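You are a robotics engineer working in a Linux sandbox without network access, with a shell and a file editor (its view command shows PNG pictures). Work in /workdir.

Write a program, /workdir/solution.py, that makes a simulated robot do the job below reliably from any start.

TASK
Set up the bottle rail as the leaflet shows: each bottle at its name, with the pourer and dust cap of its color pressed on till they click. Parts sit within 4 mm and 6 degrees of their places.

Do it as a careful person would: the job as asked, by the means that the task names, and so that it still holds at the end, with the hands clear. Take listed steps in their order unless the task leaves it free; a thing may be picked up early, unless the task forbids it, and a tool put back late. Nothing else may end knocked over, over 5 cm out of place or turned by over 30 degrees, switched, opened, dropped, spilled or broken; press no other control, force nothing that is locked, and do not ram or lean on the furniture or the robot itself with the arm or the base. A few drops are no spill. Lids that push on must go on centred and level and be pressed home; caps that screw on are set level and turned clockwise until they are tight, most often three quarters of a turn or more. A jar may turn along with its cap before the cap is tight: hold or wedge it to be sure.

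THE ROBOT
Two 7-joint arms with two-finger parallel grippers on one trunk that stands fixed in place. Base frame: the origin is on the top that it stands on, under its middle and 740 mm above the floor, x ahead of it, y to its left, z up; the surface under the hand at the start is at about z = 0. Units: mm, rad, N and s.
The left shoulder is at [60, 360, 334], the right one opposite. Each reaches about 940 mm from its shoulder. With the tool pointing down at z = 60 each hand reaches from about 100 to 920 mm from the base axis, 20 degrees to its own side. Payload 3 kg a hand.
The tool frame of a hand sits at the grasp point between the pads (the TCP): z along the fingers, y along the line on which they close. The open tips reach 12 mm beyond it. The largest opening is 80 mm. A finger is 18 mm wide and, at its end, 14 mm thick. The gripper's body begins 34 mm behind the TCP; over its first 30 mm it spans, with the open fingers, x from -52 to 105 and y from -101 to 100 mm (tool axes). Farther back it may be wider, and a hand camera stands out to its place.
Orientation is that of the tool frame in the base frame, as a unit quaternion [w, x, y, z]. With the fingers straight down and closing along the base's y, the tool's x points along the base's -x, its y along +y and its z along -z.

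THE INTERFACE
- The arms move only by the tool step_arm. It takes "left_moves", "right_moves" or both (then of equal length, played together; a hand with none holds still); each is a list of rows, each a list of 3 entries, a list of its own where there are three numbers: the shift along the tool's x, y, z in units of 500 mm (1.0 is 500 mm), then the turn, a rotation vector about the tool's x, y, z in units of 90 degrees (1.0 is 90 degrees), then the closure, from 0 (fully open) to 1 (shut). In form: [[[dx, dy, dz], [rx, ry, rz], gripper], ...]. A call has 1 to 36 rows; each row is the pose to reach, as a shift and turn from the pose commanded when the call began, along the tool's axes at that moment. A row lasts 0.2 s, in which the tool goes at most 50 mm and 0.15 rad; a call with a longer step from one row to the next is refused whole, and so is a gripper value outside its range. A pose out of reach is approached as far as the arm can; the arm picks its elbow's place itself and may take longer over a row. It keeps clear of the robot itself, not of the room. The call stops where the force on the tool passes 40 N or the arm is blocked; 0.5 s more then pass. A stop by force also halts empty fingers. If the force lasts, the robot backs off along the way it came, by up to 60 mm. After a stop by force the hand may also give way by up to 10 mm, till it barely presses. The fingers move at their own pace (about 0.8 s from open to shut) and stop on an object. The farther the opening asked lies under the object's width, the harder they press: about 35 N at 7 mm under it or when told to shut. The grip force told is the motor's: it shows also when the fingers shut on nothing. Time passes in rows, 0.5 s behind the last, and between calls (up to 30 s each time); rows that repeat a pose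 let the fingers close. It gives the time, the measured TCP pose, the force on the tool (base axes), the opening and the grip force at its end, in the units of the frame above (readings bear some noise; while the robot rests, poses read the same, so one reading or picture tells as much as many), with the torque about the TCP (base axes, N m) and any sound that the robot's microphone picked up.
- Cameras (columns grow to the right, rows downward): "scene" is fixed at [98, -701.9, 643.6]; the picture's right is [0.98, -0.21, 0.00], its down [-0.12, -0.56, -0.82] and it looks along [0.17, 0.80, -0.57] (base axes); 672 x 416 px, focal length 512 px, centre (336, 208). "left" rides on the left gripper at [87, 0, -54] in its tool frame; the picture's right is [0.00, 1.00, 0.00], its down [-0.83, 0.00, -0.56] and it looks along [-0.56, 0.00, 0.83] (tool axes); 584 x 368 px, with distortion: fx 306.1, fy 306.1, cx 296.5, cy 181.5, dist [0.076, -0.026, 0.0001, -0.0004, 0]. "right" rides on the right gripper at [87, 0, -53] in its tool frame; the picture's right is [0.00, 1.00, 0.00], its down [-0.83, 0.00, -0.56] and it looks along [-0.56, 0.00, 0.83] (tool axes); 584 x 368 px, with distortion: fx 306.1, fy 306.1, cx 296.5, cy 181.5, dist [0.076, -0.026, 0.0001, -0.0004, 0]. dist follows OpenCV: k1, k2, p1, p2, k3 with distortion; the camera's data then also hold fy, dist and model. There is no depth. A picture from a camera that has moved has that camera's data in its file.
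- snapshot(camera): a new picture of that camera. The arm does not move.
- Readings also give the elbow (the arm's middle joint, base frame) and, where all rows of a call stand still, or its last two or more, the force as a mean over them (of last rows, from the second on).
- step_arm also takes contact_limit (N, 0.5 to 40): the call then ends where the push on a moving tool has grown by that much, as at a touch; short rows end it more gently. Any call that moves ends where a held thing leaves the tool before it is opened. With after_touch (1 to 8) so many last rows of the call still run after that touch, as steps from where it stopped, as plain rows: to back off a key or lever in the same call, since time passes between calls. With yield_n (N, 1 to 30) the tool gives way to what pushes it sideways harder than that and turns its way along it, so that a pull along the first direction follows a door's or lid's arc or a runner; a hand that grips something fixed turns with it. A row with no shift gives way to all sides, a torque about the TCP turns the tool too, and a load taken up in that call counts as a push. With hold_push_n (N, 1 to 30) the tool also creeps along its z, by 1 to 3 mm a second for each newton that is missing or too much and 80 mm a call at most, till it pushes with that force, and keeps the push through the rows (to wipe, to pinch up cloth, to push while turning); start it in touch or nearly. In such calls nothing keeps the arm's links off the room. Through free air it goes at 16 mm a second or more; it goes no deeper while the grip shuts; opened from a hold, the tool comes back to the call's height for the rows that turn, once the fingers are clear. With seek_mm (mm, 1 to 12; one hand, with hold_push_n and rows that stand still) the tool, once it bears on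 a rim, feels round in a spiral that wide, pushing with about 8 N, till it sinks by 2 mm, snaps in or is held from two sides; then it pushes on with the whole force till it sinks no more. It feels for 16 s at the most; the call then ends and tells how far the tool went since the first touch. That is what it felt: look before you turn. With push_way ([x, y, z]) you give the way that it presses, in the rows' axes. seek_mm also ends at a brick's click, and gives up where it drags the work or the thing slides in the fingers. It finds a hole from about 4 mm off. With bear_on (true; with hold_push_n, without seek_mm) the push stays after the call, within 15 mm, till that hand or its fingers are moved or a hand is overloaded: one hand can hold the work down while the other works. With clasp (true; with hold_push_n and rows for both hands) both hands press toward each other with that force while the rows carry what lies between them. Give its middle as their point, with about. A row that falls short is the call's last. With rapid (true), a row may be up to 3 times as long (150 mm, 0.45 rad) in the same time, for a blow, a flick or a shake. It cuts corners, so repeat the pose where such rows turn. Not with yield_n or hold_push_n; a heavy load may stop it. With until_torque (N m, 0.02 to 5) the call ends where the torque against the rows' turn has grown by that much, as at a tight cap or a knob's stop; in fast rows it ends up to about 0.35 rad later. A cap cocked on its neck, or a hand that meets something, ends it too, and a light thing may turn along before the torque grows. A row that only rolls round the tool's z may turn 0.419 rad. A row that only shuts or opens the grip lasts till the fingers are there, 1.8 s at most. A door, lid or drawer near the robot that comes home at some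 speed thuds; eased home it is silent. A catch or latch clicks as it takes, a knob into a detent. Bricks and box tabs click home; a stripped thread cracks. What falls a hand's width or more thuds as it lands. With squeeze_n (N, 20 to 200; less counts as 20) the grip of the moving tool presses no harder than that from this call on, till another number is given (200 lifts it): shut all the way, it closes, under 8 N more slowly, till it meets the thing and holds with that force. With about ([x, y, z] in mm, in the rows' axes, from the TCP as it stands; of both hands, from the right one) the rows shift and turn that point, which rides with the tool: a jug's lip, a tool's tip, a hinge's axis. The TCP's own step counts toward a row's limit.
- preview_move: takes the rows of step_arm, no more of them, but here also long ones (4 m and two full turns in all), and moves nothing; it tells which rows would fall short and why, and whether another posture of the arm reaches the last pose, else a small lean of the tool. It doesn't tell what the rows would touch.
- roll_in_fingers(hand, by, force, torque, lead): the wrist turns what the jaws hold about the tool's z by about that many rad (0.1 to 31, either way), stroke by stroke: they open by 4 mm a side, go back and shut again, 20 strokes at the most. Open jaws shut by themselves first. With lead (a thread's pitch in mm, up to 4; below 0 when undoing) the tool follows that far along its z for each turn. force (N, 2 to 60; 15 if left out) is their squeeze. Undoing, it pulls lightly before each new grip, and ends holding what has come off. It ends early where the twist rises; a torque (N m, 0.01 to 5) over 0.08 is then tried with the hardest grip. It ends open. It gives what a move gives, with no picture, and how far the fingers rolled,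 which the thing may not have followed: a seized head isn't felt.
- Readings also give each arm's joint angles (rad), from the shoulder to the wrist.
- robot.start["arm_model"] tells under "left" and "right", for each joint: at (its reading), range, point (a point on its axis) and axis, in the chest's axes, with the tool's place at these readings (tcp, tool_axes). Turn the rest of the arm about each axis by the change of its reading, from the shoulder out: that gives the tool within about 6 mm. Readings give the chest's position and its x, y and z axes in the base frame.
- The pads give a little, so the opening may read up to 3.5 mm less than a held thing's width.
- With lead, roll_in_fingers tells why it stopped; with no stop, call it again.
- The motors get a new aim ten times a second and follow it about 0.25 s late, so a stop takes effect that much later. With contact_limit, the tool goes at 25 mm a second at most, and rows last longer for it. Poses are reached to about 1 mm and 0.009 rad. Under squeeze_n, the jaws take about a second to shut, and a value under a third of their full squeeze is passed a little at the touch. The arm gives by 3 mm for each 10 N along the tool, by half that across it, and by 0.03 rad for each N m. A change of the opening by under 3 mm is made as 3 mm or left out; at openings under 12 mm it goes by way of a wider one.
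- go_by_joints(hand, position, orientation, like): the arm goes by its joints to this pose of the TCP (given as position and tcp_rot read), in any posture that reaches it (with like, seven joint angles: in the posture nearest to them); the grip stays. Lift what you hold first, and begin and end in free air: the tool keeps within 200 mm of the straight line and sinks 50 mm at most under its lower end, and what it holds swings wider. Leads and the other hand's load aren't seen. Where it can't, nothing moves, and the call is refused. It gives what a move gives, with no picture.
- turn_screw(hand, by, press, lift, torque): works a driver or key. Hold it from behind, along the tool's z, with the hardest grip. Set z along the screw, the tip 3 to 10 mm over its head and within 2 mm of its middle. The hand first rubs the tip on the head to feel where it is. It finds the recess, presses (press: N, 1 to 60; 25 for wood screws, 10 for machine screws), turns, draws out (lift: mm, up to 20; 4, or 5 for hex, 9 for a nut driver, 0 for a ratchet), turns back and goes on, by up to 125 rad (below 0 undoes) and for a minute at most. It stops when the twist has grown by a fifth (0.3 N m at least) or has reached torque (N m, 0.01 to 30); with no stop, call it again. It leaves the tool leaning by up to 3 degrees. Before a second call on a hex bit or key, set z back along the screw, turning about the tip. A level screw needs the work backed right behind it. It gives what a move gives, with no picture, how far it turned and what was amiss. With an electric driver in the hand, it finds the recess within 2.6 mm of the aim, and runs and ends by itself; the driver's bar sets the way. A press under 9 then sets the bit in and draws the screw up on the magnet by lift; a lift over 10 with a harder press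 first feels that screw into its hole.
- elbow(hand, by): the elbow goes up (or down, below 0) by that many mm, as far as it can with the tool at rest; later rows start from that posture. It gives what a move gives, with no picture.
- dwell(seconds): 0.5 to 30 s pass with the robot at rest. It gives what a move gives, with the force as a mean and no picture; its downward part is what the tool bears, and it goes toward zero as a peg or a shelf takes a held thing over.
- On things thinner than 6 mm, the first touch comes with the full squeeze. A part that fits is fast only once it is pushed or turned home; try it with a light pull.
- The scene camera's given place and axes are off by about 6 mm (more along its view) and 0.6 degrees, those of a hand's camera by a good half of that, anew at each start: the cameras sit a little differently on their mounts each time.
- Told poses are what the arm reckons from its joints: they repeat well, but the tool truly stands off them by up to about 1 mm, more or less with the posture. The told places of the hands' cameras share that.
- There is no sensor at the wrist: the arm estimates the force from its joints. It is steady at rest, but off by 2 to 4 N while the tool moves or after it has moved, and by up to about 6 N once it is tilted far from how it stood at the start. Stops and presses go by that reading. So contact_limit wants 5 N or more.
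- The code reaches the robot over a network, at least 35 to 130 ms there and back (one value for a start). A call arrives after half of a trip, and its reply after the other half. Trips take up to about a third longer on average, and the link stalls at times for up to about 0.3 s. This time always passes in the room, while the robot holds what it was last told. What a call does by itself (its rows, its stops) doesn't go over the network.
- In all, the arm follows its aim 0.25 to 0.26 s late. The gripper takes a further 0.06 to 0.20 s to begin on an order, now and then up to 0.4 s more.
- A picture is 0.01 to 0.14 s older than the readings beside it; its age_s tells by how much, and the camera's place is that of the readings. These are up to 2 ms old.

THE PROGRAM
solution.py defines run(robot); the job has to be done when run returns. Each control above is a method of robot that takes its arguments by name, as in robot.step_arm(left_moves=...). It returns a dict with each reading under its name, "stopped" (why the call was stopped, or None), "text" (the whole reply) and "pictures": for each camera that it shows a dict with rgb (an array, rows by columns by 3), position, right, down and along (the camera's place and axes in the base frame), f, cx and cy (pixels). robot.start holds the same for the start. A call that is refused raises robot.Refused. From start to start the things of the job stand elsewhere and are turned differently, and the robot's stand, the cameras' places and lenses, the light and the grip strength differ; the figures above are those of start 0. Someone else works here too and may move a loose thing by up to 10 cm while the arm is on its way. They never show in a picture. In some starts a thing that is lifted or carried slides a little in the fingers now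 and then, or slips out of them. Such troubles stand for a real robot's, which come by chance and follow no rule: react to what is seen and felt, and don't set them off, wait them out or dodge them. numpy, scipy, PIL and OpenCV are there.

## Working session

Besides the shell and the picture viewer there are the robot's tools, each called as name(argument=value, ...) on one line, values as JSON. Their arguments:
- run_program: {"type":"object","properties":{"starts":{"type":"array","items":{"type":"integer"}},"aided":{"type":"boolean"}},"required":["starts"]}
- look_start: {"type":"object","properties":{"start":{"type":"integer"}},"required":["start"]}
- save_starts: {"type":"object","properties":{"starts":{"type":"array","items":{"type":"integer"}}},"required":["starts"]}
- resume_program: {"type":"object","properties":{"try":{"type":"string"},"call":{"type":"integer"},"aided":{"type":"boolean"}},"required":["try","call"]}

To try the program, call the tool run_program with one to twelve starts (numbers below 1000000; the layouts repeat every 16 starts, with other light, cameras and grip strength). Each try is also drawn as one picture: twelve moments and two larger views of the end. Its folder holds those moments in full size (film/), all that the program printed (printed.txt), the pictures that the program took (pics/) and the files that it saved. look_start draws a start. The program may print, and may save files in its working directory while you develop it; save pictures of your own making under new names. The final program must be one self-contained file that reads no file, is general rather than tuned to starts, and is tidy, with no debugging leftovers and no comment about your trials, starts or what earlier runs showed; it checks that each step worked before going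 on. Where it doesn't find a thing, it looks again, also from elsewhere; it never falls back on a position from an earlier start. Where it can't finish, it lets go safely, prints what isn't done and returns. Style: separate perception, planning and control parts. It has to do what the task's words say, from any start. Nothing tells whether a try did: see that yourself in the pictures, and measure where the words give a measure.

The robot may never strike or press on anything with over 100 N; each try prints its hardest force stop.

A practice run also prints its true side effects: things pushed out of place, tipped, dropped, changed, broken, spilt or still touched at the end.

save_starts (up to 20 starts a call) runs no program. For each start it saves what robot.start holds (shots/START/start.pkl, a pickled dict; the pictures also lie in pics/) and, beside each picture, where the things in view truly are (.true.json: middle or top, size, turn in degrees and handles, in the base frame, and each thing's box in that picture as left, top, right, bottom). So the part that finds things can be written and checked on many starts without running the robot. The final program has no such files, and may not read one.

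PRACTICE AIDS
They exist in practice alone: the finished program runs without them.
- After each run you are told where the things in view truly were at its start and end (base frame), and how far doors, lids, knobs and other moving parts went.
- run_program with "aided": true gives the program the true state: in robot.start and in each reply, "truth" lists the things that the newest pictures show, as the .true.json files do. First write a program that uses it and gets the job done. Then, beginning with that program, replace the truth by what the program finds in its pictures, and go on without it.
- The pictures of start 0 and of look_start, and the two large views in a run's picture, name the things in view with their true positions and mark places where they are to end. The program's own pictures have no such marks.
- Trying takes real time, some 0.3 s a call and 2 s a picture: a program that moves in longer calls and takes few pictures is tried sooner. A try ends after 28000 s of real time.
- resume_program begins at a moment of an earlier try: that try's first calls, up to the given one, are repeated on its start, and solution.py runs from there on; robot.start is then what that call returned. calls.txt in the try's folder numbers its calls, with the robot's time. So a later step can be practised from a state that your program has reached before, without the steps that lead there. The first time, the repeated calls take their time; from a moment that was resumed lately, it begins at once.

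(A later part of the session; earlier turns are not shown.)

```bash
cd /workdir; diff -rq src src_v7; ./build.sh; cp solution.py tmp/solution_v7.py; wc -l solution.py; awk 'length>120' solution.py | wc -l; grep -n 'truth\|pickle\|open(\|_w(\|HACK\|TODO\|import ' solution.py; python3 - <<'E'
import ast,re
src=open('/workdir/solution.py').read(); t=ast.parse(src)
names=[n.name for n in ast.walk(t) if isinstance(n,(ast.FunctionDef,ast.ClassDef))]+[x.id for n in t.body if isinstance(n,ast.Assign) for g in n.targets for x in ast.walk(g) if isinstance(x,ast.Name)]
print('used once only:',[n for n in set(names) if len(re.findall(r'\b'+n+r'\b',src))<2])
E
diff -u src_v6/ctl.py src/ctl.py | grep '^[+-]' | head -80
```

```text
2312 solution.py
0
11:import copy
12:from collections import Counter, defaultdict
13:from contextlib import suppress
14:from dataclasses import dataclass, field, replace
15:from functools import cached_property
16:from itertools import islice, product, takewhile
18:import cv2
19:import numpy as np
20:from scipy.ndimage import map_coordinates
21:from scipy.sparse.csgraph import dijkstra
22:from scipy.spatial import cKDTree
23:from scipy.spatial.transform import Rotation
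used once only: ['run']
--- src_v6/ctl.py	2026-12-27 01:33:55.108812577 +0000
+++ src/ctl.py	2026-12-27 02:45:21.385480431 +0000
+    RESUMES = 4
-        """Makes a move that is to end at that pose. Returns whether nothing stopped it."""
+        """Makes a move that is to end at that pose. Returns what stopped it, or None."""
-        return not reply["stopped"]
+        return reply["stopped"]
-    def check_arrival(self, done):
+    def may_resume(self, stop):
+        """Whether a move was stopped for the loss of a part that is still in the fingers."""
+        return self.held is not None and "left the tool" in str(stop)
+
+    def check_arrival(self, stop):
-        if not done or distance > 10:
+        if stop or distance > 10:
-    def move(self, *corners):
+    def move(self, *corners, resumes=RESUMES):
-            self.check_arrival(self.step(poses[first:first + 30]))
+            stop = self.step(poses[first:first + 30])
+            if resumes and self.may_resume(stop):
+                nearest = np.argmin([np.dot(self.tool.gap(pose), [1, 320]) for pose in poses[first:first + 30]])
+                self.move(*poses[first + nearest:], resumes=resumes - 1)
+                return
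+            self.check_arrival(stop)
+    def go_by_joints(self, joints):
+        pose = self.kinematics.pose(joints)
+        quaternion = np.roll(Rotation.from_matrix(pose.rotation).as_quat(), 1)
+        for _ in range(self.RESUMES + 1):
+            stop = self.send("go_by_joints", pose, hand=self.hand, position=pose.position.tolist(),
+                             orientation=quaternion.tolist(), like=joints.tolist())
+            if not self.may_resume(stop):
+                break
+        self.check_arrival(stop)
+
-            pose = self.kinematics.pose(joints)
-            quaternion = np.roll(Rotation.from_matrix(pose.rotation).as_quat(), 1)
-                self.check_arrival(self.send("go_by_joints", pose, hand=self.hand, position=pose.position.tolist(),
-                                             orientation=quaternion.tolist(), like=joints.tolist()))
+                self.go_by_joints(joints)
```

run_program(starts=[78,79,80,81,82,83,84,85,86,87,88,89])

```text
start 78: the program ran to its end; ended at 831 s after 450 calls; force stops 0; side effects: none; picture: runs/039_start78/film.png
truly, at the start (base frame, mm): bottle rail middle [336.0, 262.0, 25.0], turned -136.0 degrees; small gold rum bottle middle [483.0, 454.0, 78.0], turned -74.0 degrees; small dark rum bottle middle [283.0, 507.0, 78.0], turned -119.0 degrees; small lime juice bottle middle [488.0, 601.0, 78.0], turned -13.0 degrees; blue pourer middle [436.0, -98.0, 42.0], turned -90.0 degrees; blue dust cap middle [168.0, -202.0, 8.0], turned -161.0 degrees; yellow pourer middle [436.0, 2.0, 42.0], turned -90.0 degrees; yellow dust cap middle [210.0, 72.0, 8.0], turned 145.0 degrees; red pourer middle [499.0, -246.0, 19.0], turned -12.0 degrees; red dust cap middle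 [186.0, -13.0, 8.0], turned -65.0 degrees; green pourer middle [436.0, -48.0, 42.0], turned -90.0 degrees; green dust cap middle [252.0, -71.0, 8.0], turned -109.0 degrees; leaflet middle [629.0, 71.0, 133.0], turned -82.0 degrees; drying block middle [436.0, -73.0, 14.0], turned -90.0 degrees
truly, at the end (base frame, mm): bottle rail middle [336.0, 262.0, 25.0], turned -136.0 degrees; small light rum bottle middle [416.0, 338.0, 86.0], turned 55.0 degrees; small gold rum bottle middle [364.0, 289.0, 86.0], turned -93.0 degrees; small dark rum bottle middle [309.0, 235.0, 86.0], turned 159.0 degrees; small lime juice bottle middle [257.0, 183.0, 86.0], turned -95.0 degrees; blue pourer middle [416.0, 338.0, 177.0], turned -42.0 degrees; blue dust cap middle [416.0, 338.0, 199.0], turned 28.0 degrees; yellow pourer middle [364.0, 289.0, 177.0], turned -72.0 degrees; yellow dust cap middle [364.0, 289.0, 199.0], turned -72.0 degrees; red pourer middle [309.0, 235.0, 177.0], turned -48.0 degrees; red dust cap middle [309.0, 235.0, 199.0], turned -49.0 degrees; green pourer middle [257.0, 183.0, 177.0], turned -64.0 degrees; green dust cap middle [257.0, 183.0, 199.0], turned -73.0 degrees
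The yellow bottle is in place.
Trying again: the green bottle slipped out of the fingers.
The red bottle is in place.
The green bottle is in place.
The blue bottle is in place.
The blue pourer is in place.
The red pourer is in place.
The yellow pourer is in place.
The green pourer is in place.
The red cap is in place.
The green cap is in place.
The blue cap is in place.
The yellow cap is in place.
The bottle rail is set up.

start 79: the program ran to its end; ended at 822 s after 437 calls; force stops 0; side effects: none; picture: runs/039_start79/film.png
truly, at the start (base frame, mm): bottle rail middle [272.0, 166.0, 25.0], turned -21.0 degrees; small light rum bottle middle [348.0, 552.0, 78.0], turned -19.0 degrees; small gold rum bottle middle [437.0, 409.0, 78.0], turned -170.0 degrees; small dark rum bottle middle [306.0, 329.0, 78.0], turned -122.0 degrees; small lime juice bottle middle [431.0, 502.0, 78.0], turned -18.0 degrees; blue pourer middle [494.0, -150.0, 19.0], turned 97.0 degrees; blue dust cap middle [170.0, -158.0, 8.0], turned 102.0 degrees; yellow pourer middle [352.0, 22.0, 42.0], turned -81.0 degrees; yellow dust cap middle [176.0, 4.0, 8.0], turned 5.0 degrees; red pourer middle [404.0, -269.0, 19.0], turned -15.0 degrees; red dust cap middle [265.0, -10.0, 8.0], turned 92.0 degrees; green pourer middle [360.0, -27.0, 42.0], turned -81.0 degrees; green dust cap middle [300.0, -242.0, 8.0], turned 85.0 degrees; leaflet middle [590.0, 167.0, 133.0], turned -90.0 degrees
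truly, at the end (base frame, mm): bottle rail middle [272.0, 166.0, 25.0], turned -21.0 degrees; small light rum bottle middle [167.0, 204.0, 86.0], turned -158.0 degrees; small gold rum bottle middle [238.0, 178.0, 86.0], turned 179.0 degrees; small dark rum bottle middle [307.0, 153.0, 86.0], turned -102.0 degrees; small lime juice bottle middle [375.0, 124.0, 86.0], turned -28.0 degrees; blue pourer middle [167.0, 204.0, 177.0], turned -112.0 degrees; blue dust cap middle [167.0, 204.0, 199.0], turned -122.0 degrees; yellow pourer middle [238.0, 178.0, 177.0], turned -63.0 degrees; yellow dust cap middle [238.0, 178.0, 199.0], turned -112.0 degrees; red pourer middle [307.0, 153.0, 177.0], turned 61.0 degrees; red dust cap middle [307.0, 153.0, 199.0], turned -98.0 degrees; green pourer middle [375.0, 124.0, 177.0], turned -63.0 degrees; green dust cap middle [375.0, 124.0, 199.0], turned -92.0 degrees
The yellow bottle is in place.
The red bottle is in place.
The green bottle is in place.
The blue bottle is in place.
The yellow pourer is in place.
The green pourer is in place.
The red pourer is in place.
The blue pourer is in place.
The green cap is in place.
The yellow cap is in place.
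The red cap is in place.
The blue cap is in place.
The bottle rail is set up.

start 80: the program ran to its end; ended at 869 s after 470 calls; force stops 0; side effects: none; picture: runs/039_start80/film.png
truly, at the start (base frame, mm): bottle rail middle [338.0, 52.0, 25.0], turned 9.0 degrees; small light rum bottle middle [262.0, 373.0, 78.0], turned -64.0 degrees; small gold rum bottle middle [437.0, 215.0, 78.0], turned 160.0 degrees; small dark rum bottle middle [307.0, 266.0, 78.0], turned 65.0 degrees; small lime juice bottle middle [394.0, 327.0, 78.0], turned 7.0 degrees; blue pourer middle [355.0, -269.0, 42.0], turned -92.0 degrees; blue dust cap middle [173.0, -189.0, 8.0], turned 90.0 degrees; yellow pourer middle [389.0, -124.0, 19.0], turned 55.0 degrees; yellow dust cap middle [184.0, -77.0, 8.0], turned -135.0 degrees; red pourer middle [423.0, -279.0, 19.0], turned 128.0 degrees; red dust cap middle [278.0, -72.0, 8.0], turned 14.0 degrees; green pourer middle [356.0, -219.0, 42.0], turned -92.0 degrees; green dust cap middle [279.0, -166.0, 8.0], turned 125.0 degrees; leaflet middle [650.0, 43.0, 133.0], turned -85.0 degrees; drying block middle [356.0, -244.0, 14.0], turned -92.0 degrees
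truly, at the end (base frame, mm): bottle rail middle [338.0, 52.0, 25.0], turned 9.0 degrees; small light rum bottle middle [227.0, 34.0, 86.0], turned 64.0 degrees; small gold rum bottle middle [302.0, 45.0, 86.0], turned 154.0 degrees; small dark rum bottle middle [375.0, 57.0, 86.0], turned 94.0 degrees; small lime juice bottle middle [449.0, 67.0, 86.0], turned 6.0 degrees; blue pourer middle [227.0, 34.0, 177.0], turned -52.0 degrees; blue dust cap middle [227.0, 34.0, 199.0], turned -136.0 degrees; yellow pourer middle [302.0, 45.0, 177.0], turned -108.0 degrees; yellow dust cap middle [138.0, -4.0, 8.0], turned 129.0 degrees; red pourer middle [375.0, 57.0, 177.0], turned -89.0 degrees; red dust cap middle [375.0, 57.0, 199.0], turned -103.0 degrees; green pourer middle [449.0, 67.0, 177.0], turned -61.0 degrees; green dust cap middle [449.0, 67.0, 199.0], turned -47.0 degrees
The yellow bottle is in place.
The red bottle is in place.
The green bottle is in place.
The blue bottle is in place.
The green pourer is in place.
The blue pourer is in place.
The red pourer is in place.
The yellow pourer is in place.
The green cap is in place.
The blue cap is in place.
Trying again: the yellow cap has moved.
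The red cap is in place.
Trying again: no arm can get at the remaining caps.
Trying again: no arm can get at the remaining caps.
Not done: yellow cap.

start 81: the program ran to its end; ended at 815 s after 454 calls; force stops 0; side effects: none; picture: runs/039_start81/film.png
truly, at the start (base frame, mm): bottle rail middle [274.0, 55.0, 25.0], turned 164.0 degrees; small light rum bottle middle [287.0, 403.0, 78.0], turned 100.0 degrees; small gold rum bottle middle [495.0, 236.0, 78.0], turned -108.0 degrees; small dark rum bottle middle [333.0, 251.0, 78.0], turned -84.0 degrees; small lime juice bottle middle [417.0, 358.0, 78.0], turned -13.0 degrees; blue pourer middle [432.0, -265.0, 19.0], turned 65.0 degrees; blue dust cap middle [211.0, -247.0, 8.0], turned 104.0 degrees; yellow pourer middle [472.0, -58.0, 19.0], turned 2.0 degrees; yellow dust cap middle [214.0, -117.0, 8.0], turned -39.0 degrees; red pourer middle [487.0, -293.0, 19.0], turned 132.0 degrees; red dust cap middle [335.0, -98.0, 8.0], turned -161.0 degrees; green pourer middle [494.0, -157.0, 19.0], turned -20.0 degrees; green dust cap middle [311.0, -258.0, 16.0], turned -95.0 degrees; leaflet middle [656.0, 40.0, 133.0], turned -92.0 degrees; drying block middle [385.0, -250.0, 14.0], turned -90.0 degrees
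truly, at the end (base frame, mm): bottle rail middle [274.0, 55.0, 25.0], turned 164.0 degrees; small light rum bottle middle [381.0, 25.0, 86.0], turned 142.0 degrees; small gold rum bottle middle [310.0, 45.0, 86.0], turned -95.0 degrees; small dark rum bottle middle [238.0, 64.0, 86.0], turned -113.0 degrees; small lime juice bottle middle [166.0, 84.0, 86.0], turned 107.0 degrees; blue pourer middle [381.0, 25.0, 177.0], turned -60.0 degrees; blue dust cap middle [381.0, 25.0, 199.0], turned -63.0 degrees; yellow pourer middle [310.0, 45.0, 177.0], turned 62.0 degrees; yellow dust cap middle [310.0, 45.0, 199.0], turned -96.0 degrees; red pourer middle [238.0, 64.0, 177.0], turned 60.0 degrees; red dust cap middle [238.0, 64.0, 199.0], turned -120.0 degrees; green pourer middle [166.0, 84.0, 177.0], turned -138.0 degrees; green dust cap middle [166.0, 84.0, 199.0], turned 108.0 degrees
The yellow bottle is in place.
The red bottle is in place.
The green bottle is in place.
The blue bottle is in place.
The red pourer is in place.
The green pourer is in place.
The yellow pourer is in place.
The blue pourer is in place.
The green cap is in place.
The yellow cap is in place.
The red cap is in place.
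The blue cap is in place.
The bottle rail is set up.

start 82: the program ran to its end; ended at 731 s after 435 calls; force stops 0; side effects: none; picture: runs/039_start82/film.png
truly, at the start (base frame, mm): bottle rail middle [317.0, 149.0, 25.0], turned 7.0 degrees; small light rum bottle middle [343.0, 276.0, 78.0], turned -118.0 degrees; small gold rum bottle middle [346.0, 362.0, 78.0], turned -77.0 degrees; small dark rum bottle middle [158.0, 256.0, 78.0], turned -9.0 degrees; small lime juice bottle middle [484.0, 396.0, 78.0], turned 121.0 degrees; blue pourer middle [463.0, -172.0, 42.0], turned -76.0 degrees; blue dust cap middle [104.0, -226.0, 8.0], turned -83.0 degrees; yellow pourer middle [248.0, -54.0, 19.0], turned 83.0 degrees; yellow dust cap middle [115.0, -104.0, 8.0], turned 17.0 degrees; red pourer middle [523.0, -304.0, 19.0], turned -53.0 degrees; red dust cap middle [215.0, -145.0, 8.0], turned 138.0 degrees; green pourer middle [451.0, -123.0, 42.0], turned -76.0 degrees; green dust cap middle [220.0, -198.0, 8.0], turned 101.0 degrees; leaflet middle [661.0, 38.0, 133.0], turned -91.0 degrees; drying block middle [457.0, -148.0, 14.0], turned -76.0 degrees
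truly, at the end (base frame, mm): bottle rail middle [317.0, 149.0, 25.0], turned 7.0 degrees; small light rum bottle middle [206.0, 134.0, 86.0], turned -108.0 degrees; small gold rum bottle middle [279.0, 144.0, 86.0], turned -27.0 degrees; small dark rum bottle middle [354.0, 154.0, 86.0], turned -70.0 degrees; small lime juice bottle middle [429.0, 163.0, 86.0], turned 171.0 degrees; blue pourer middle [206.0, 134.0, 177.0], turned -32.0 degrees; blue dust cap middle [206.0, 134.0, 199.0], turned -58.0 degrees; yellow pourer middle [279.0, 144.0, 177.0], turned -70.0 degrees; yellow dust cap middle [279.0, 144.0, 199.0], turned -90.0 degrees; red pourer middle [354.0, 154.0, 177.0], turned -92.0 degrees; red dust cap middle [354.0, 154.0, 199.0], turned -57.0 degrees; green pourer middle [429.0, 163.0, 177.0], turned -67.0 degrees; green dust cap middle [429.0, 163.0, 199.0], turned 90.0 degrees
The blue bottle is in place.
The yellow bottle is in place.
The green bottle is in place.
The red bottle is in place.
The blue pourer is in place.
The red pourer is in place.
The green pourer is in place.
The yellow pourer is in place.
The yellow cap is in place.
The green cap is in place.
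The red cap is in place.
Trying again: the blue cap lies otherwise than planned.
The blue cap is in place.
The bottle rail is set up.

start 83: the program ran to its end; ended at 751 s after 411 calls; force stops 0; side effects: none; picture: runs/039_start83/film.png
truly, at the start (base frame, mm): bottle rail middle [334.0, 199.0, 25.0], turned -51.0 degrees; small light rum bottle middle [210.0, 485.0, 78.0], turned 52.0 degrees; small gold rum bottle middle [314.0, 492.0, 78.0], turned 158.0 degrees; small dark rum bottle middle [266.0, 395.0, 78.0], turned 155.0 degrees; small lime juice bottle middle [431.0, 504.0, 78.0], turned 161.0 degrees; blue pourer middle [418.0, -95.0, 42.0], turned -84.0 degrees; blue dust cap middle [303.0, -273.0, 8.0], turned 57.0 degrees; yellow pourer middle [408.0, 4.0, 42.0], turned -84.0 degrees; yellow dust cap middle [204.0, -143.0, 8.0], turned 144.0 degrees; red pourer middle [505.0, -119.0, 19.0], turned 68.0 degrees; red dust cap middle [332.0, -53.0, 8.0], turned -140.0 degrees; green pourer middle [413.0, -45.0, 42.0], turned -84.0 degrees; green dust cap middle [267.0, -74.0, 8.0], turned -157.0 degrees; leaflet middle [612.0, 176.0, 133.0], turned -99.0 degrees; drying block middle [416.0, -70.0, 14.0], turned -84.0 degrees
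truly, at the end (base frame, mm): bottle rail middle [334.0, 199.0, 25.0], turned -51.0 degrees; small light rum bottle middle [265.0, 286.0, 86.0], turned 62.0 degrees; small gold rum bottle middle [312.0, 229.0, 86.0], turned 90.0 degrees; small dark rum bottle middle [357.0, 170.0, 86.0], turned 116.0 degrees; small lime juice bottle middle [404.0, 112.0, 86.0], turned 127.0 degrees; blue pourer middle [265.0, 286.0, 177.0], turned -13.0 degrees; blue dust cap middle [265.0, 286.0, 199.0], turned 29.0 degrees; yellow pourer middle [312.0, 229.0, 177.0], turned -55.0 degrees; yellow dust cap middle [312.0, 229.0, 199.0], turned 24.0 degrees; red pourer middle [357.0, 170.0, 177.0], turned -150.0 degrees; red dust cap middle [357.0, 170.0, 199.0], turned 58.0 degrees; green pourer middle [404.0, 112.0, 177.0], turned -56.0 degrees; green dust cap middle [404.0, 112.0, 199.0], turned -88.0 degrees
The yellow bottle is in place.
The red bottle is in place.
The green bottle is in place.
The blue bottle is in place.
The green pourer is in place.
The yellow pourer is in place.
The blue pourer is in place.
The red pourer is in place.
The blue cap is in place.
The red cap is in place.
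The yellow cap is in place.
The green cap is in place.
The bottle rail is set up.

start 84: the program ran to its end; ended at 793 s after 462 calls; force stops 0; side effects: none; picture: runs/039_start84/film.png
truly, at the start (base frame, mm): bottle rail middle [316.0, 69.0, 25.0], turned 164.0 degrees; small light rum bottle middle [213.0, 424.0, 78.0], turned 83.0 degrees; small gold rum bottle middle [381.0, 268.0, 78.0], turned -7.0 degrees; small dark rum bottle middle [191.0, 275.0, 78.0], turned 51.0 degrees; small lime juice bottle middle [464.0, 400.0, 78.0], turned 144.0 degrees; blue pourer middle [495.0, -230.0, 42.0], turned -66.0 degrees; blue dust cap middle [267.0, -294.0, 8.0], turned 1.0 degrees; yellow pourer middle [347.0, -133.0, 19.0], turned 99.0 degrees; yellow dust cap middle [89.0, -93.0, 8.0], turned -125.0 degrees; red pourer middle [292.0, -353.0, 19.0], turned -177.0 degrees; red dust cap middle [266.0, -159.0, 8.0], turned 173.0 degrees; green pourer middle [475.0, -184.0, 42.0], turned -66.0 degrees; green dust cap middle [241.0, -235.0, 8.0], turned 12.0 degrees; leaflet middle [631.0, 203.0, 133.0], turned -89.0 degrees; drying block middle [485.0, -207.0, 14.0], turned -66.0 degrees
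truly, at the end (base frame, mm): bottle rail middle [316.0, 69.0, 25.0], turned 164.0 degrees; small light rum bottle middle [423.0, 37.0, 86.0], turned 12.0 degrees; small gold rum bottle middle [352.0, 61.0, 86.0], turned -16.0 degrees; small dark rum bottle middle [281.0, 79.0, 86.0], turned 141.0 degrees; small lime juice bottle middle [209.0, 99.0, 86.0], turned -95.0 degrees; blue pourer middle [423.0, 37.0, 177.0], turned -41.0 degrees; blue dust cap middle [423.0, 37.0, 199.0], turned -48.0 degrees; yellow pourer middle [352.0, 61.0, 177.0], turned 61.0 degrees; yellow dust cap middle [352.0, 61.0, 199.0], turned 47.0 degrees; red pourer middle [281.0, 79.0, 177.0], turned 59.0 degrees; red dust cap middle [281.0, 79.0, 199.0], turned -93.0 degrees; green pourer middle [209.0, 99.0, 177.0], turned 7.0 degrees; green dust cap middle [209.0, 99.0, 199.0], turned -67.0 degrees
The yellow bottle is in place.
The green bottle is in place.
The blue bottle is in place.
The red bottle is in place.
The blue pourer is in place.
The green pourer is in place.
The red pourer is in place.
The yellow pourer is in place.
The blue cap is in place.
The green cap is in place.
The red cap is in place.
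The yellow cap is in place.
The bottle rail is set up.

start 85: the program ran to its end; ended at 952 s after 497 calls; force stops 0; side effects: none; picture: runs/039_start85/film.png
truly, at the start (base frame, mm): bottle rail middle [315.0, 67.0, 25.0], turned 26.0 degrees; small light rum bottle middle [207.0, 328.0, 78.0], turned 69.0 degrees; small gold rum bottle middle [396.0, 226.0, 78.0], turned -23.0 degrees; small dark rum bottle middle [343.0, 378.0, 78.0], turned 157.0 degrees; small lime juice bottle middle [440.0, 315.0, 78.0], turned 166.0 degrees; blue pourer middle [334.0, -305.0, 19.0], turned 79.0 degrees; blue dust cap middle [254.0, -375.0, 8.0], turned -35.0 degrees; yellow pourer middle [354.0, -86.0, 19.0], turned 72.0 degrees; yellow dust cap middle [163.0, -110.0, 8.0], turned 167.0 degrees; red pourer middle [473.0, -318.0, 19.0], turned -72.0 degrees; red dust cap middle [261.0, -99.0, 8.0], turned 114.0 degrees; green pourer middle [385.0, -225.0, 42.0], turned -90.0 degrees; green dust cap middle [224.0, -299.0, 8.0], turned -33.0 degrees; leaflet middle [661.0, 37.0, 133.0], turned -91.0 degrees; drying block middle [385.0, -250.0, 14.0], turned -90.0 degrees
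truly, at the end (base frame, mm): bottle rail middle [315.0, 67.0, 25.0], turned 26.0 degrees; small light rum bottle middle [214.0, 18.0, 86.0], turned 20.0 degrees; small gold rum bottle middle [281.0, 50.0, 86.0], turned -23.0 degrees; small dark rum bottle middle [350.0, 83.0, 86.0], turned 128.0 degrees; small lime juice bottle middle [417.0, 113.0, 86.0], turned -164.0 degrees; blue pourer middle [214.0, 18.0, 177.0], turned -79.0 degrees; blue dust cap middle [214.0, 18.0, 199.0], turned -52.0 degrees; yellow pourer middle [281.0, 50.0, 177.0], turned -78.0 degrees; yellow dust cap middle [281.0, 50.0, 199.0], turned -83.0 degrees; red pourer middle [350.0, 83.0, 177.0], turned -60.0 degrees; red dust cap middle [350.0, 83.0, 199.0], turned -38.0 degrees; green pourer middle [417.0, 113.0, 177.0], turned -39.0 degrees; green dust cap middle [417.0, 113.0, 199.0], turned -47.0 degrees
Trying again: the yellow bottle is not where it was.
The red bottle is in place.
Trying again: the green bottle is not where it was.
Trying again: the yellow bottle lies otherwise than planned.
The green bottle is in place.
The yellow bottle is in place.
The blue bottle is in place.
The green pourer is in place.
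The red pourer is in place.
The yellow pourer is in place.
The blue pourer is in place.
The blue cap is in place.
The green cap is in place.
The red cap is in place.
Trying again: a move was refused: it found no way there; nothing moved.
Trying again: the yellow cap lies otherwise than planned.
The yellow cap is in place.
The bottle rail is set up.

start 86: the program ran to its end; ended at 782 s after 421 calls; force stops 0; side effects: none; picture: runs/039_start86/film.png
truly, at the start (base frame, mm): bottle rail middle [256.0, 135.0, 25.0], turned -28.0 degrees; small light rum bottle middle [202.0, 533.0, 78.0], turned -82.0 degrees; small gold rum bottle middle [376.0, 350.0, 78.0], turned -30.0 degrees; small dark rum bottle middle [218.0, 363.0, 78.0], turned -67.0 degrees; small lime juice bottle middle [456.0, 553.0, 78.0], turned 45.0 degrees; blue pourer middle [415.0, -163.0, 42.0], turned -89.0 degrees; blue dust cap middle [188.0, -267.0, 8.0], turned -15.0 degrees; yellow pourer middle [413.0, -63.0, 42.0], turned -89.0 degrees; yellow dust cap middle [296.0, -5.0, 8.0], turned -76.0 degrees; red pourer middle [595.0, -160.0, 19.0], turned 47.0 degrees; red dust cap middle [295.0, -66.0, 8.0], turned -11.0 degrees; green pourer middle [414.0, -113.0, 42.0], turned -89.0 degrees; green dust cap middle [268.0, -181.0, 8.0], turned 144.0 degrees; leaflet middle [600.0, 137.0, 133.0], turned -80.0 degrees; drying block middle [415.0, -138.0, 14.0], turned -89.0 degrees
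truly, at the end (base frame, mm): bottle rail middle [256.0, 135.0, 25.0], turned -28.0 degrees; small light rum bottle middle [158.0, 187.0, 86.0], turned 129.0 degrees; small gold rum bottle middle [223.0, 152.0, 86.0], turned -50.0 degrees; small dark rum bottle middle [287.0, 117.0, 86.0], turned 143.0 degrees; small lime juice bottle middle [353.0, 83.0, 86.0], turned -38.0 degrees; blue pourer middle [158.0, 187.0, 177.0], turned -70.0 degrees; blue dust cap middle [158.0, 187.0, 199.0], turned -107.0 degrees; yellow pourer middle [223.0, 152.0, 177.0], turned -69.0 degrees; yellow dust cap middle [223.0, 152.0, 199.0], turned -88.0 degrees; red pourer middle [287.0, 117.0, 177.0], turned -178.0 degrees; red dust cap middle [287.0, 117.0, 199.0], turned -103.0 degrees; green pourer middle [353.0, 83.0, 177.0], turned -62.0 degrees; green dust cap middle [353.0, 83.0, 199.0], turned -70.0 degrees
The yellow bottle is in place.
The green bottle is in place.
The red bottle is in place.
The blue bottle is in place.
The yellow pourer is in place.
The green pourer is in place.
The blue pourer is in place.
The red pourer is in place.
The green cap is in place.
The yellow cap is in place.
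The blue cap is in place.
The red cap is in place.
The bottle rail is set up.

start 87: the program ran to its end; ended at 799 s after 467 calls; force stops 0; side effects: none; picture: runs/039_start87/film.png
truly, at the start (base frame, mm): bottle rail middle [280.0, 112.0, 25.0], turned 0.0 degrees; small light rum bottle middle [357.0, 304.0, 78.0], turned -89.0 degrees; small gold rum bottle middle [564.0, 287.0, 78.0], turned -40.0 degrees; small dark rum bottle middle [195.0, 232.0, 78.0], turned -146.0 degrees; small lime juice bottle middle [319.0, 448.0, 78.0], turned -90.0 degrees; blue pourer middle [385.0, -225.0, 42.0], turned -90.0 degrees; blue dust cap middle [308.0, -213.0, 8.0], turned 20.0 degrees; yellow pourer middle [407.0, -11.0, 19.0], turned 6.0 degrees; yellow dust cap middle [197.0, -117.0, 8.0], turned -10.0 degrees; red pourer middle [234.0, -346.0, 19.0], turned -176.0 degrees; red dust cap middle [254.0, -7.0, 8.0], turned 53.0 degrees; green pourer middle [385.0, -175.0, 42.0], turned -90.0 degrees; green dust cap middle [116.0, -178.0, 8.0], turned -92.0 degrees; leaflet middle [578.0, -18.0, 133.0], turned -83.0 degrees; drying block middle [385.0, -200.0, 14.0], turned -90.0 degrees
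truly, at the end (base frame, mm): bottle rail middle [280.0, 112.0, 25.0], turned 0.0 degrees; small light rum bottle middle [170.0, 110.0, 86.0], turned -31.0 degrees; small gold rum bottle middle [243.0, 111.0, 86.0], turned -120.0 degrees; small dark rum bottle middle [318.0, 112.0, 86.0], turned -176.0 degrees; small lime juice bottle middle [393.0, 114.0, 86.0], turned -120.0 degrees; blue pourer middle [170.0, 110.0, 177.0], turned -50.0 degrees; blue dust cap middle [170.0, 110.0, 199.0], turned -112.0 degrees; yellow pourer middle [243.0, 111.0, 177.0], turned -82.0 degrees; yellow dust cap middle [243.0, 111.0, 199.0], turned -104.0 degrees; red pourer middle [318.0, 112.0, 177.0], turned -113.0 degrees; red dust cap middle [318.0, 112.0, 199.0], turned -158.0 degrees; green pourer middle [393.0, 114.0, 177.0], turned -54.0 degrees; green dust cap middle [393.0, 114.0, 199.0], turned -70.0 degrees
The blue bottle is in place.
The red bottle is in place.
The green bottle is in place.
The yellow bottle is in place.
The blue pourer is in place.
The green pourer is in place.
The red pourer is in place.
The yellow pourer is in place.
The yellow cap is in place.
The blue cap is in place.
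The green cap is in place.
Trying again: the red cap has moved.
The red cap is in place.
The bottle rail is set up.

start 88: the program ran to its end; ended at 987 s after 524 calls; force stops 0; side effects: none; picture: runs/039_start88/film.png
truly, at the start (base frame, mm): bottle rail middle [276.0, 18.0, 25.0], turned -90.0 degrees; small light rum bottle middle [361.0, 373.0, 78.0], turned 17.0 degrees; small gold rum bottle middle [468.0, 155.0, 78.0], turned 23.0 degrees; small dark rum bottle middle [173.0, 220.0, 78.0], turned 162.0 degrees; small lime juice bottle middle [577.0, 352.0, 78.0], turned -85.0 degrees; blue pourer middle [473.0, -228.0, 14.0], turned 30.0 degrees; blue dust cap middle [318.0, -338.0, 8.0], turned 174.0 degrees; yellow pourer middle [385.0, -156.0, 42.0], turned -70.0 degrees; yellow dust cap middle [92.0, -217.0, 8.0], turned -13.0 degrees; red pourer middle [487.0, -284.0, 14.0], turned -9.0 degrees; red dust cap middle [395.0, -82.0, 8.0], turned -146.0 degrees; green pourer middle [402.0, -203.0, 42.0], turned -70.0 degrees; green dust cap middle [210.0, -314.0, 8.0], turned -165.0 degrees; leaflet middle [647.0, 45.0, 133.0], turned -94.0 degrees; drying block middle [410.0, -226.0, 14.0], turned -70.0 degrees
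truly, at the end (base frame, mm): bottle rail middle [276.0, 18.0, 25.0], turned -90.0 degrees; small light rum bottle middle [279.0, 128.0, 86.0], turned -16.0 degrees; small gold rum bottle middle [276.0, 55.0, 86.0], turned -9.0 degrees; small dark rum bottle middle [276.0, -21.0, 86.0], turned -77.0 degrees; small lime juice bottle middle [275.0, -92.0, 86.0], turned -127.0 degrees; blue pourer middle [279.0, 128.0, 177.0], turned 110.0 degrees; blue dust cap middle [279.0, 128.0, 199.0], turned 7.0 degrees; yellow pourer middle [276.0, 55.0, 177.0], turned -52.0 degrees; yellow dust cap middle [276.0, 55.0, 199.0], turned -23.0 degrees; red pourer middle [276.0, -21.0, 177.0], turned 9.0 degrees; red dust cap middle [276.0, -21.0, 199.0], turned -67.0 degrees; green pourer middle [275.0, -92.0, 177.0], turned -79.0 degrees; green dust cap middle [275.0, -92.0, 199.0], turned 23.0 degrees
The blue bottle is in place.
The yellow bottle is in place.
The green bottle is in place.
The red bottle is in place.
Trying again: the green pourer lies otherwise than planned.
The green pourer is in place.
The yellow pourer is in place.
Trying again: the red pourer lies otherwise than planned.
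The red pourer is in place.
The blue pourer is in place.
The blue cap is in place.
The red cap is in place.
The green cap is in place.
The yellow cap is in place.
The bottle rail is set up.

start 89: the program ran to its end; ended at 843 s after 462 calls; force stops 0; side effects: none; picture: runs/039_start89/film.png
truly, at the start (base frame, mm): bottle rail middle [297.0, 150.0, 25.0], turned 0.0 degrees; small light rum bottle middle [248.0, 439.0, 78.0], turned -10.0 degrees; small gold rum bottle middle [439.0, 310.0, 78.0], turned -13.0 degrees; small dark rum bottle middle [246.0, 333.0, 78.0], turned -52.0 degrees; small lime juice bottle middle [517.0, 482.0, 78.0], turned -100.0 degrees; blue pourer middle [427.0, -202.0, 42.0], turned -89.0 degrees; blue dust cap middle [88.0, -224.0, 8.0], turned -86.0 degrees; yellow pourer middle [425.0, -102.0, 42.0], turned -89.0 degrees; yellow dust cap middle [338.0, -101.0, 8.0], turned 104.0 degrees; red pourer middle [428.0, -252.0, 42.0], turned -89.0 degrees; red dust cap middle [273.0, -65.0, 8.0], turned 140.0 degrees; green pourer middle [426.0, -152.0, 42.0], turned -89.0 degrees; green dust cap middle [303.0, -224.0, 8.0], turned 104.0 degrees; leaflet middle [611.0, 127.0, 133.0], turned -98.0 degrees; drying block middle [426.0, -177.0, 14.0], turned -89.0 degrees
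truly, at the end (base frame, mm): bottle rail middle [297.0, 150.0, 25.0], turned 0.0 degrees; small light rum bottle middle [186.0, 152.0, 86.0], turned -153.0 degrees; small gold rum bottle middle [261.0, 151.0, 86.0], turned -2.0 degrees; small dark rum bottle middle [335.0, 151.0, 86.0], turned -40.0 degrees; small lime juice bottle middle [408.0, 150.0, 86.0], turned -176.0 degrees; blue pourer middle [186.0, 152.0, 177.0], turned -69.0 degrees; blue dust cap middle [186.0, 152.0, 199.0], turned -149.0 degrees; yellow pourer middle [261.0, 151.0, 177.0], turned -43.0 degrees; yellow dust cap middle [261.0, 151.0, 199.0], turned -101.0 degrees; red pourer middle [335.0, 151.0, 177.0], turned -59.0 degrees; red dust cap middle [335.0, 151.0, 199.0], turned -67.0 degrees; green pourer middle [408.0, 150.0, 177.0], turned -60.0 degrees; green dust cap middle [408.0, 150.0, 199.0], turned 2.0 degrees
The yellow bottle is in place.
The red bottle is in place.
The green bottle is in place.
The blue bottle is in place.
The yellow pourer is in place.
The red pourer is in place.
The blue pourer is in place.
The green pourer is in place.
The yellow cap is in place.
The red cap is in place.
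Trying again: the green cap has moved.
The blue cap is in place.
The green cap is in place.
The bottle rail is set up.
```

```bash
cd /workdir; ls; cmp solution.py tmp/solution_v7.py && echo same; wc solution.py; ls runs | tail -15; cat runs/039_start80/printed.txt
```

```text
build.sh
pics
runs
shots
solution.py
src
src_v1
src_v2
src_v3
src_v4
src_v5
src_v6
src_v7
start0
tmp
same
  2312  12206 109766 solution.py
038_start1054
038_start1055
039_start78
039_start79
039_start80
039_start81
039_start82
039_start83
039_start84
039_start85
039_start86
039_start87
039_start88
039_start89
held
The yellow bottle is in place.
The red bottle is in place.
The green bottle is in place.
The blue bottle is in place.
The green pourer is in place.
The blue pourer is in place.
The red pourer is in place.
The yellow pourer is in place.
The green cap is in place.
The blue cap is in place.
Trying again: the yellow cap has moved.
The red cap is in place.
Trying again: no arm can get at the remaining caps.
Trying again: no arm can get at the remaining caps.
Not done: yellow cap.
```

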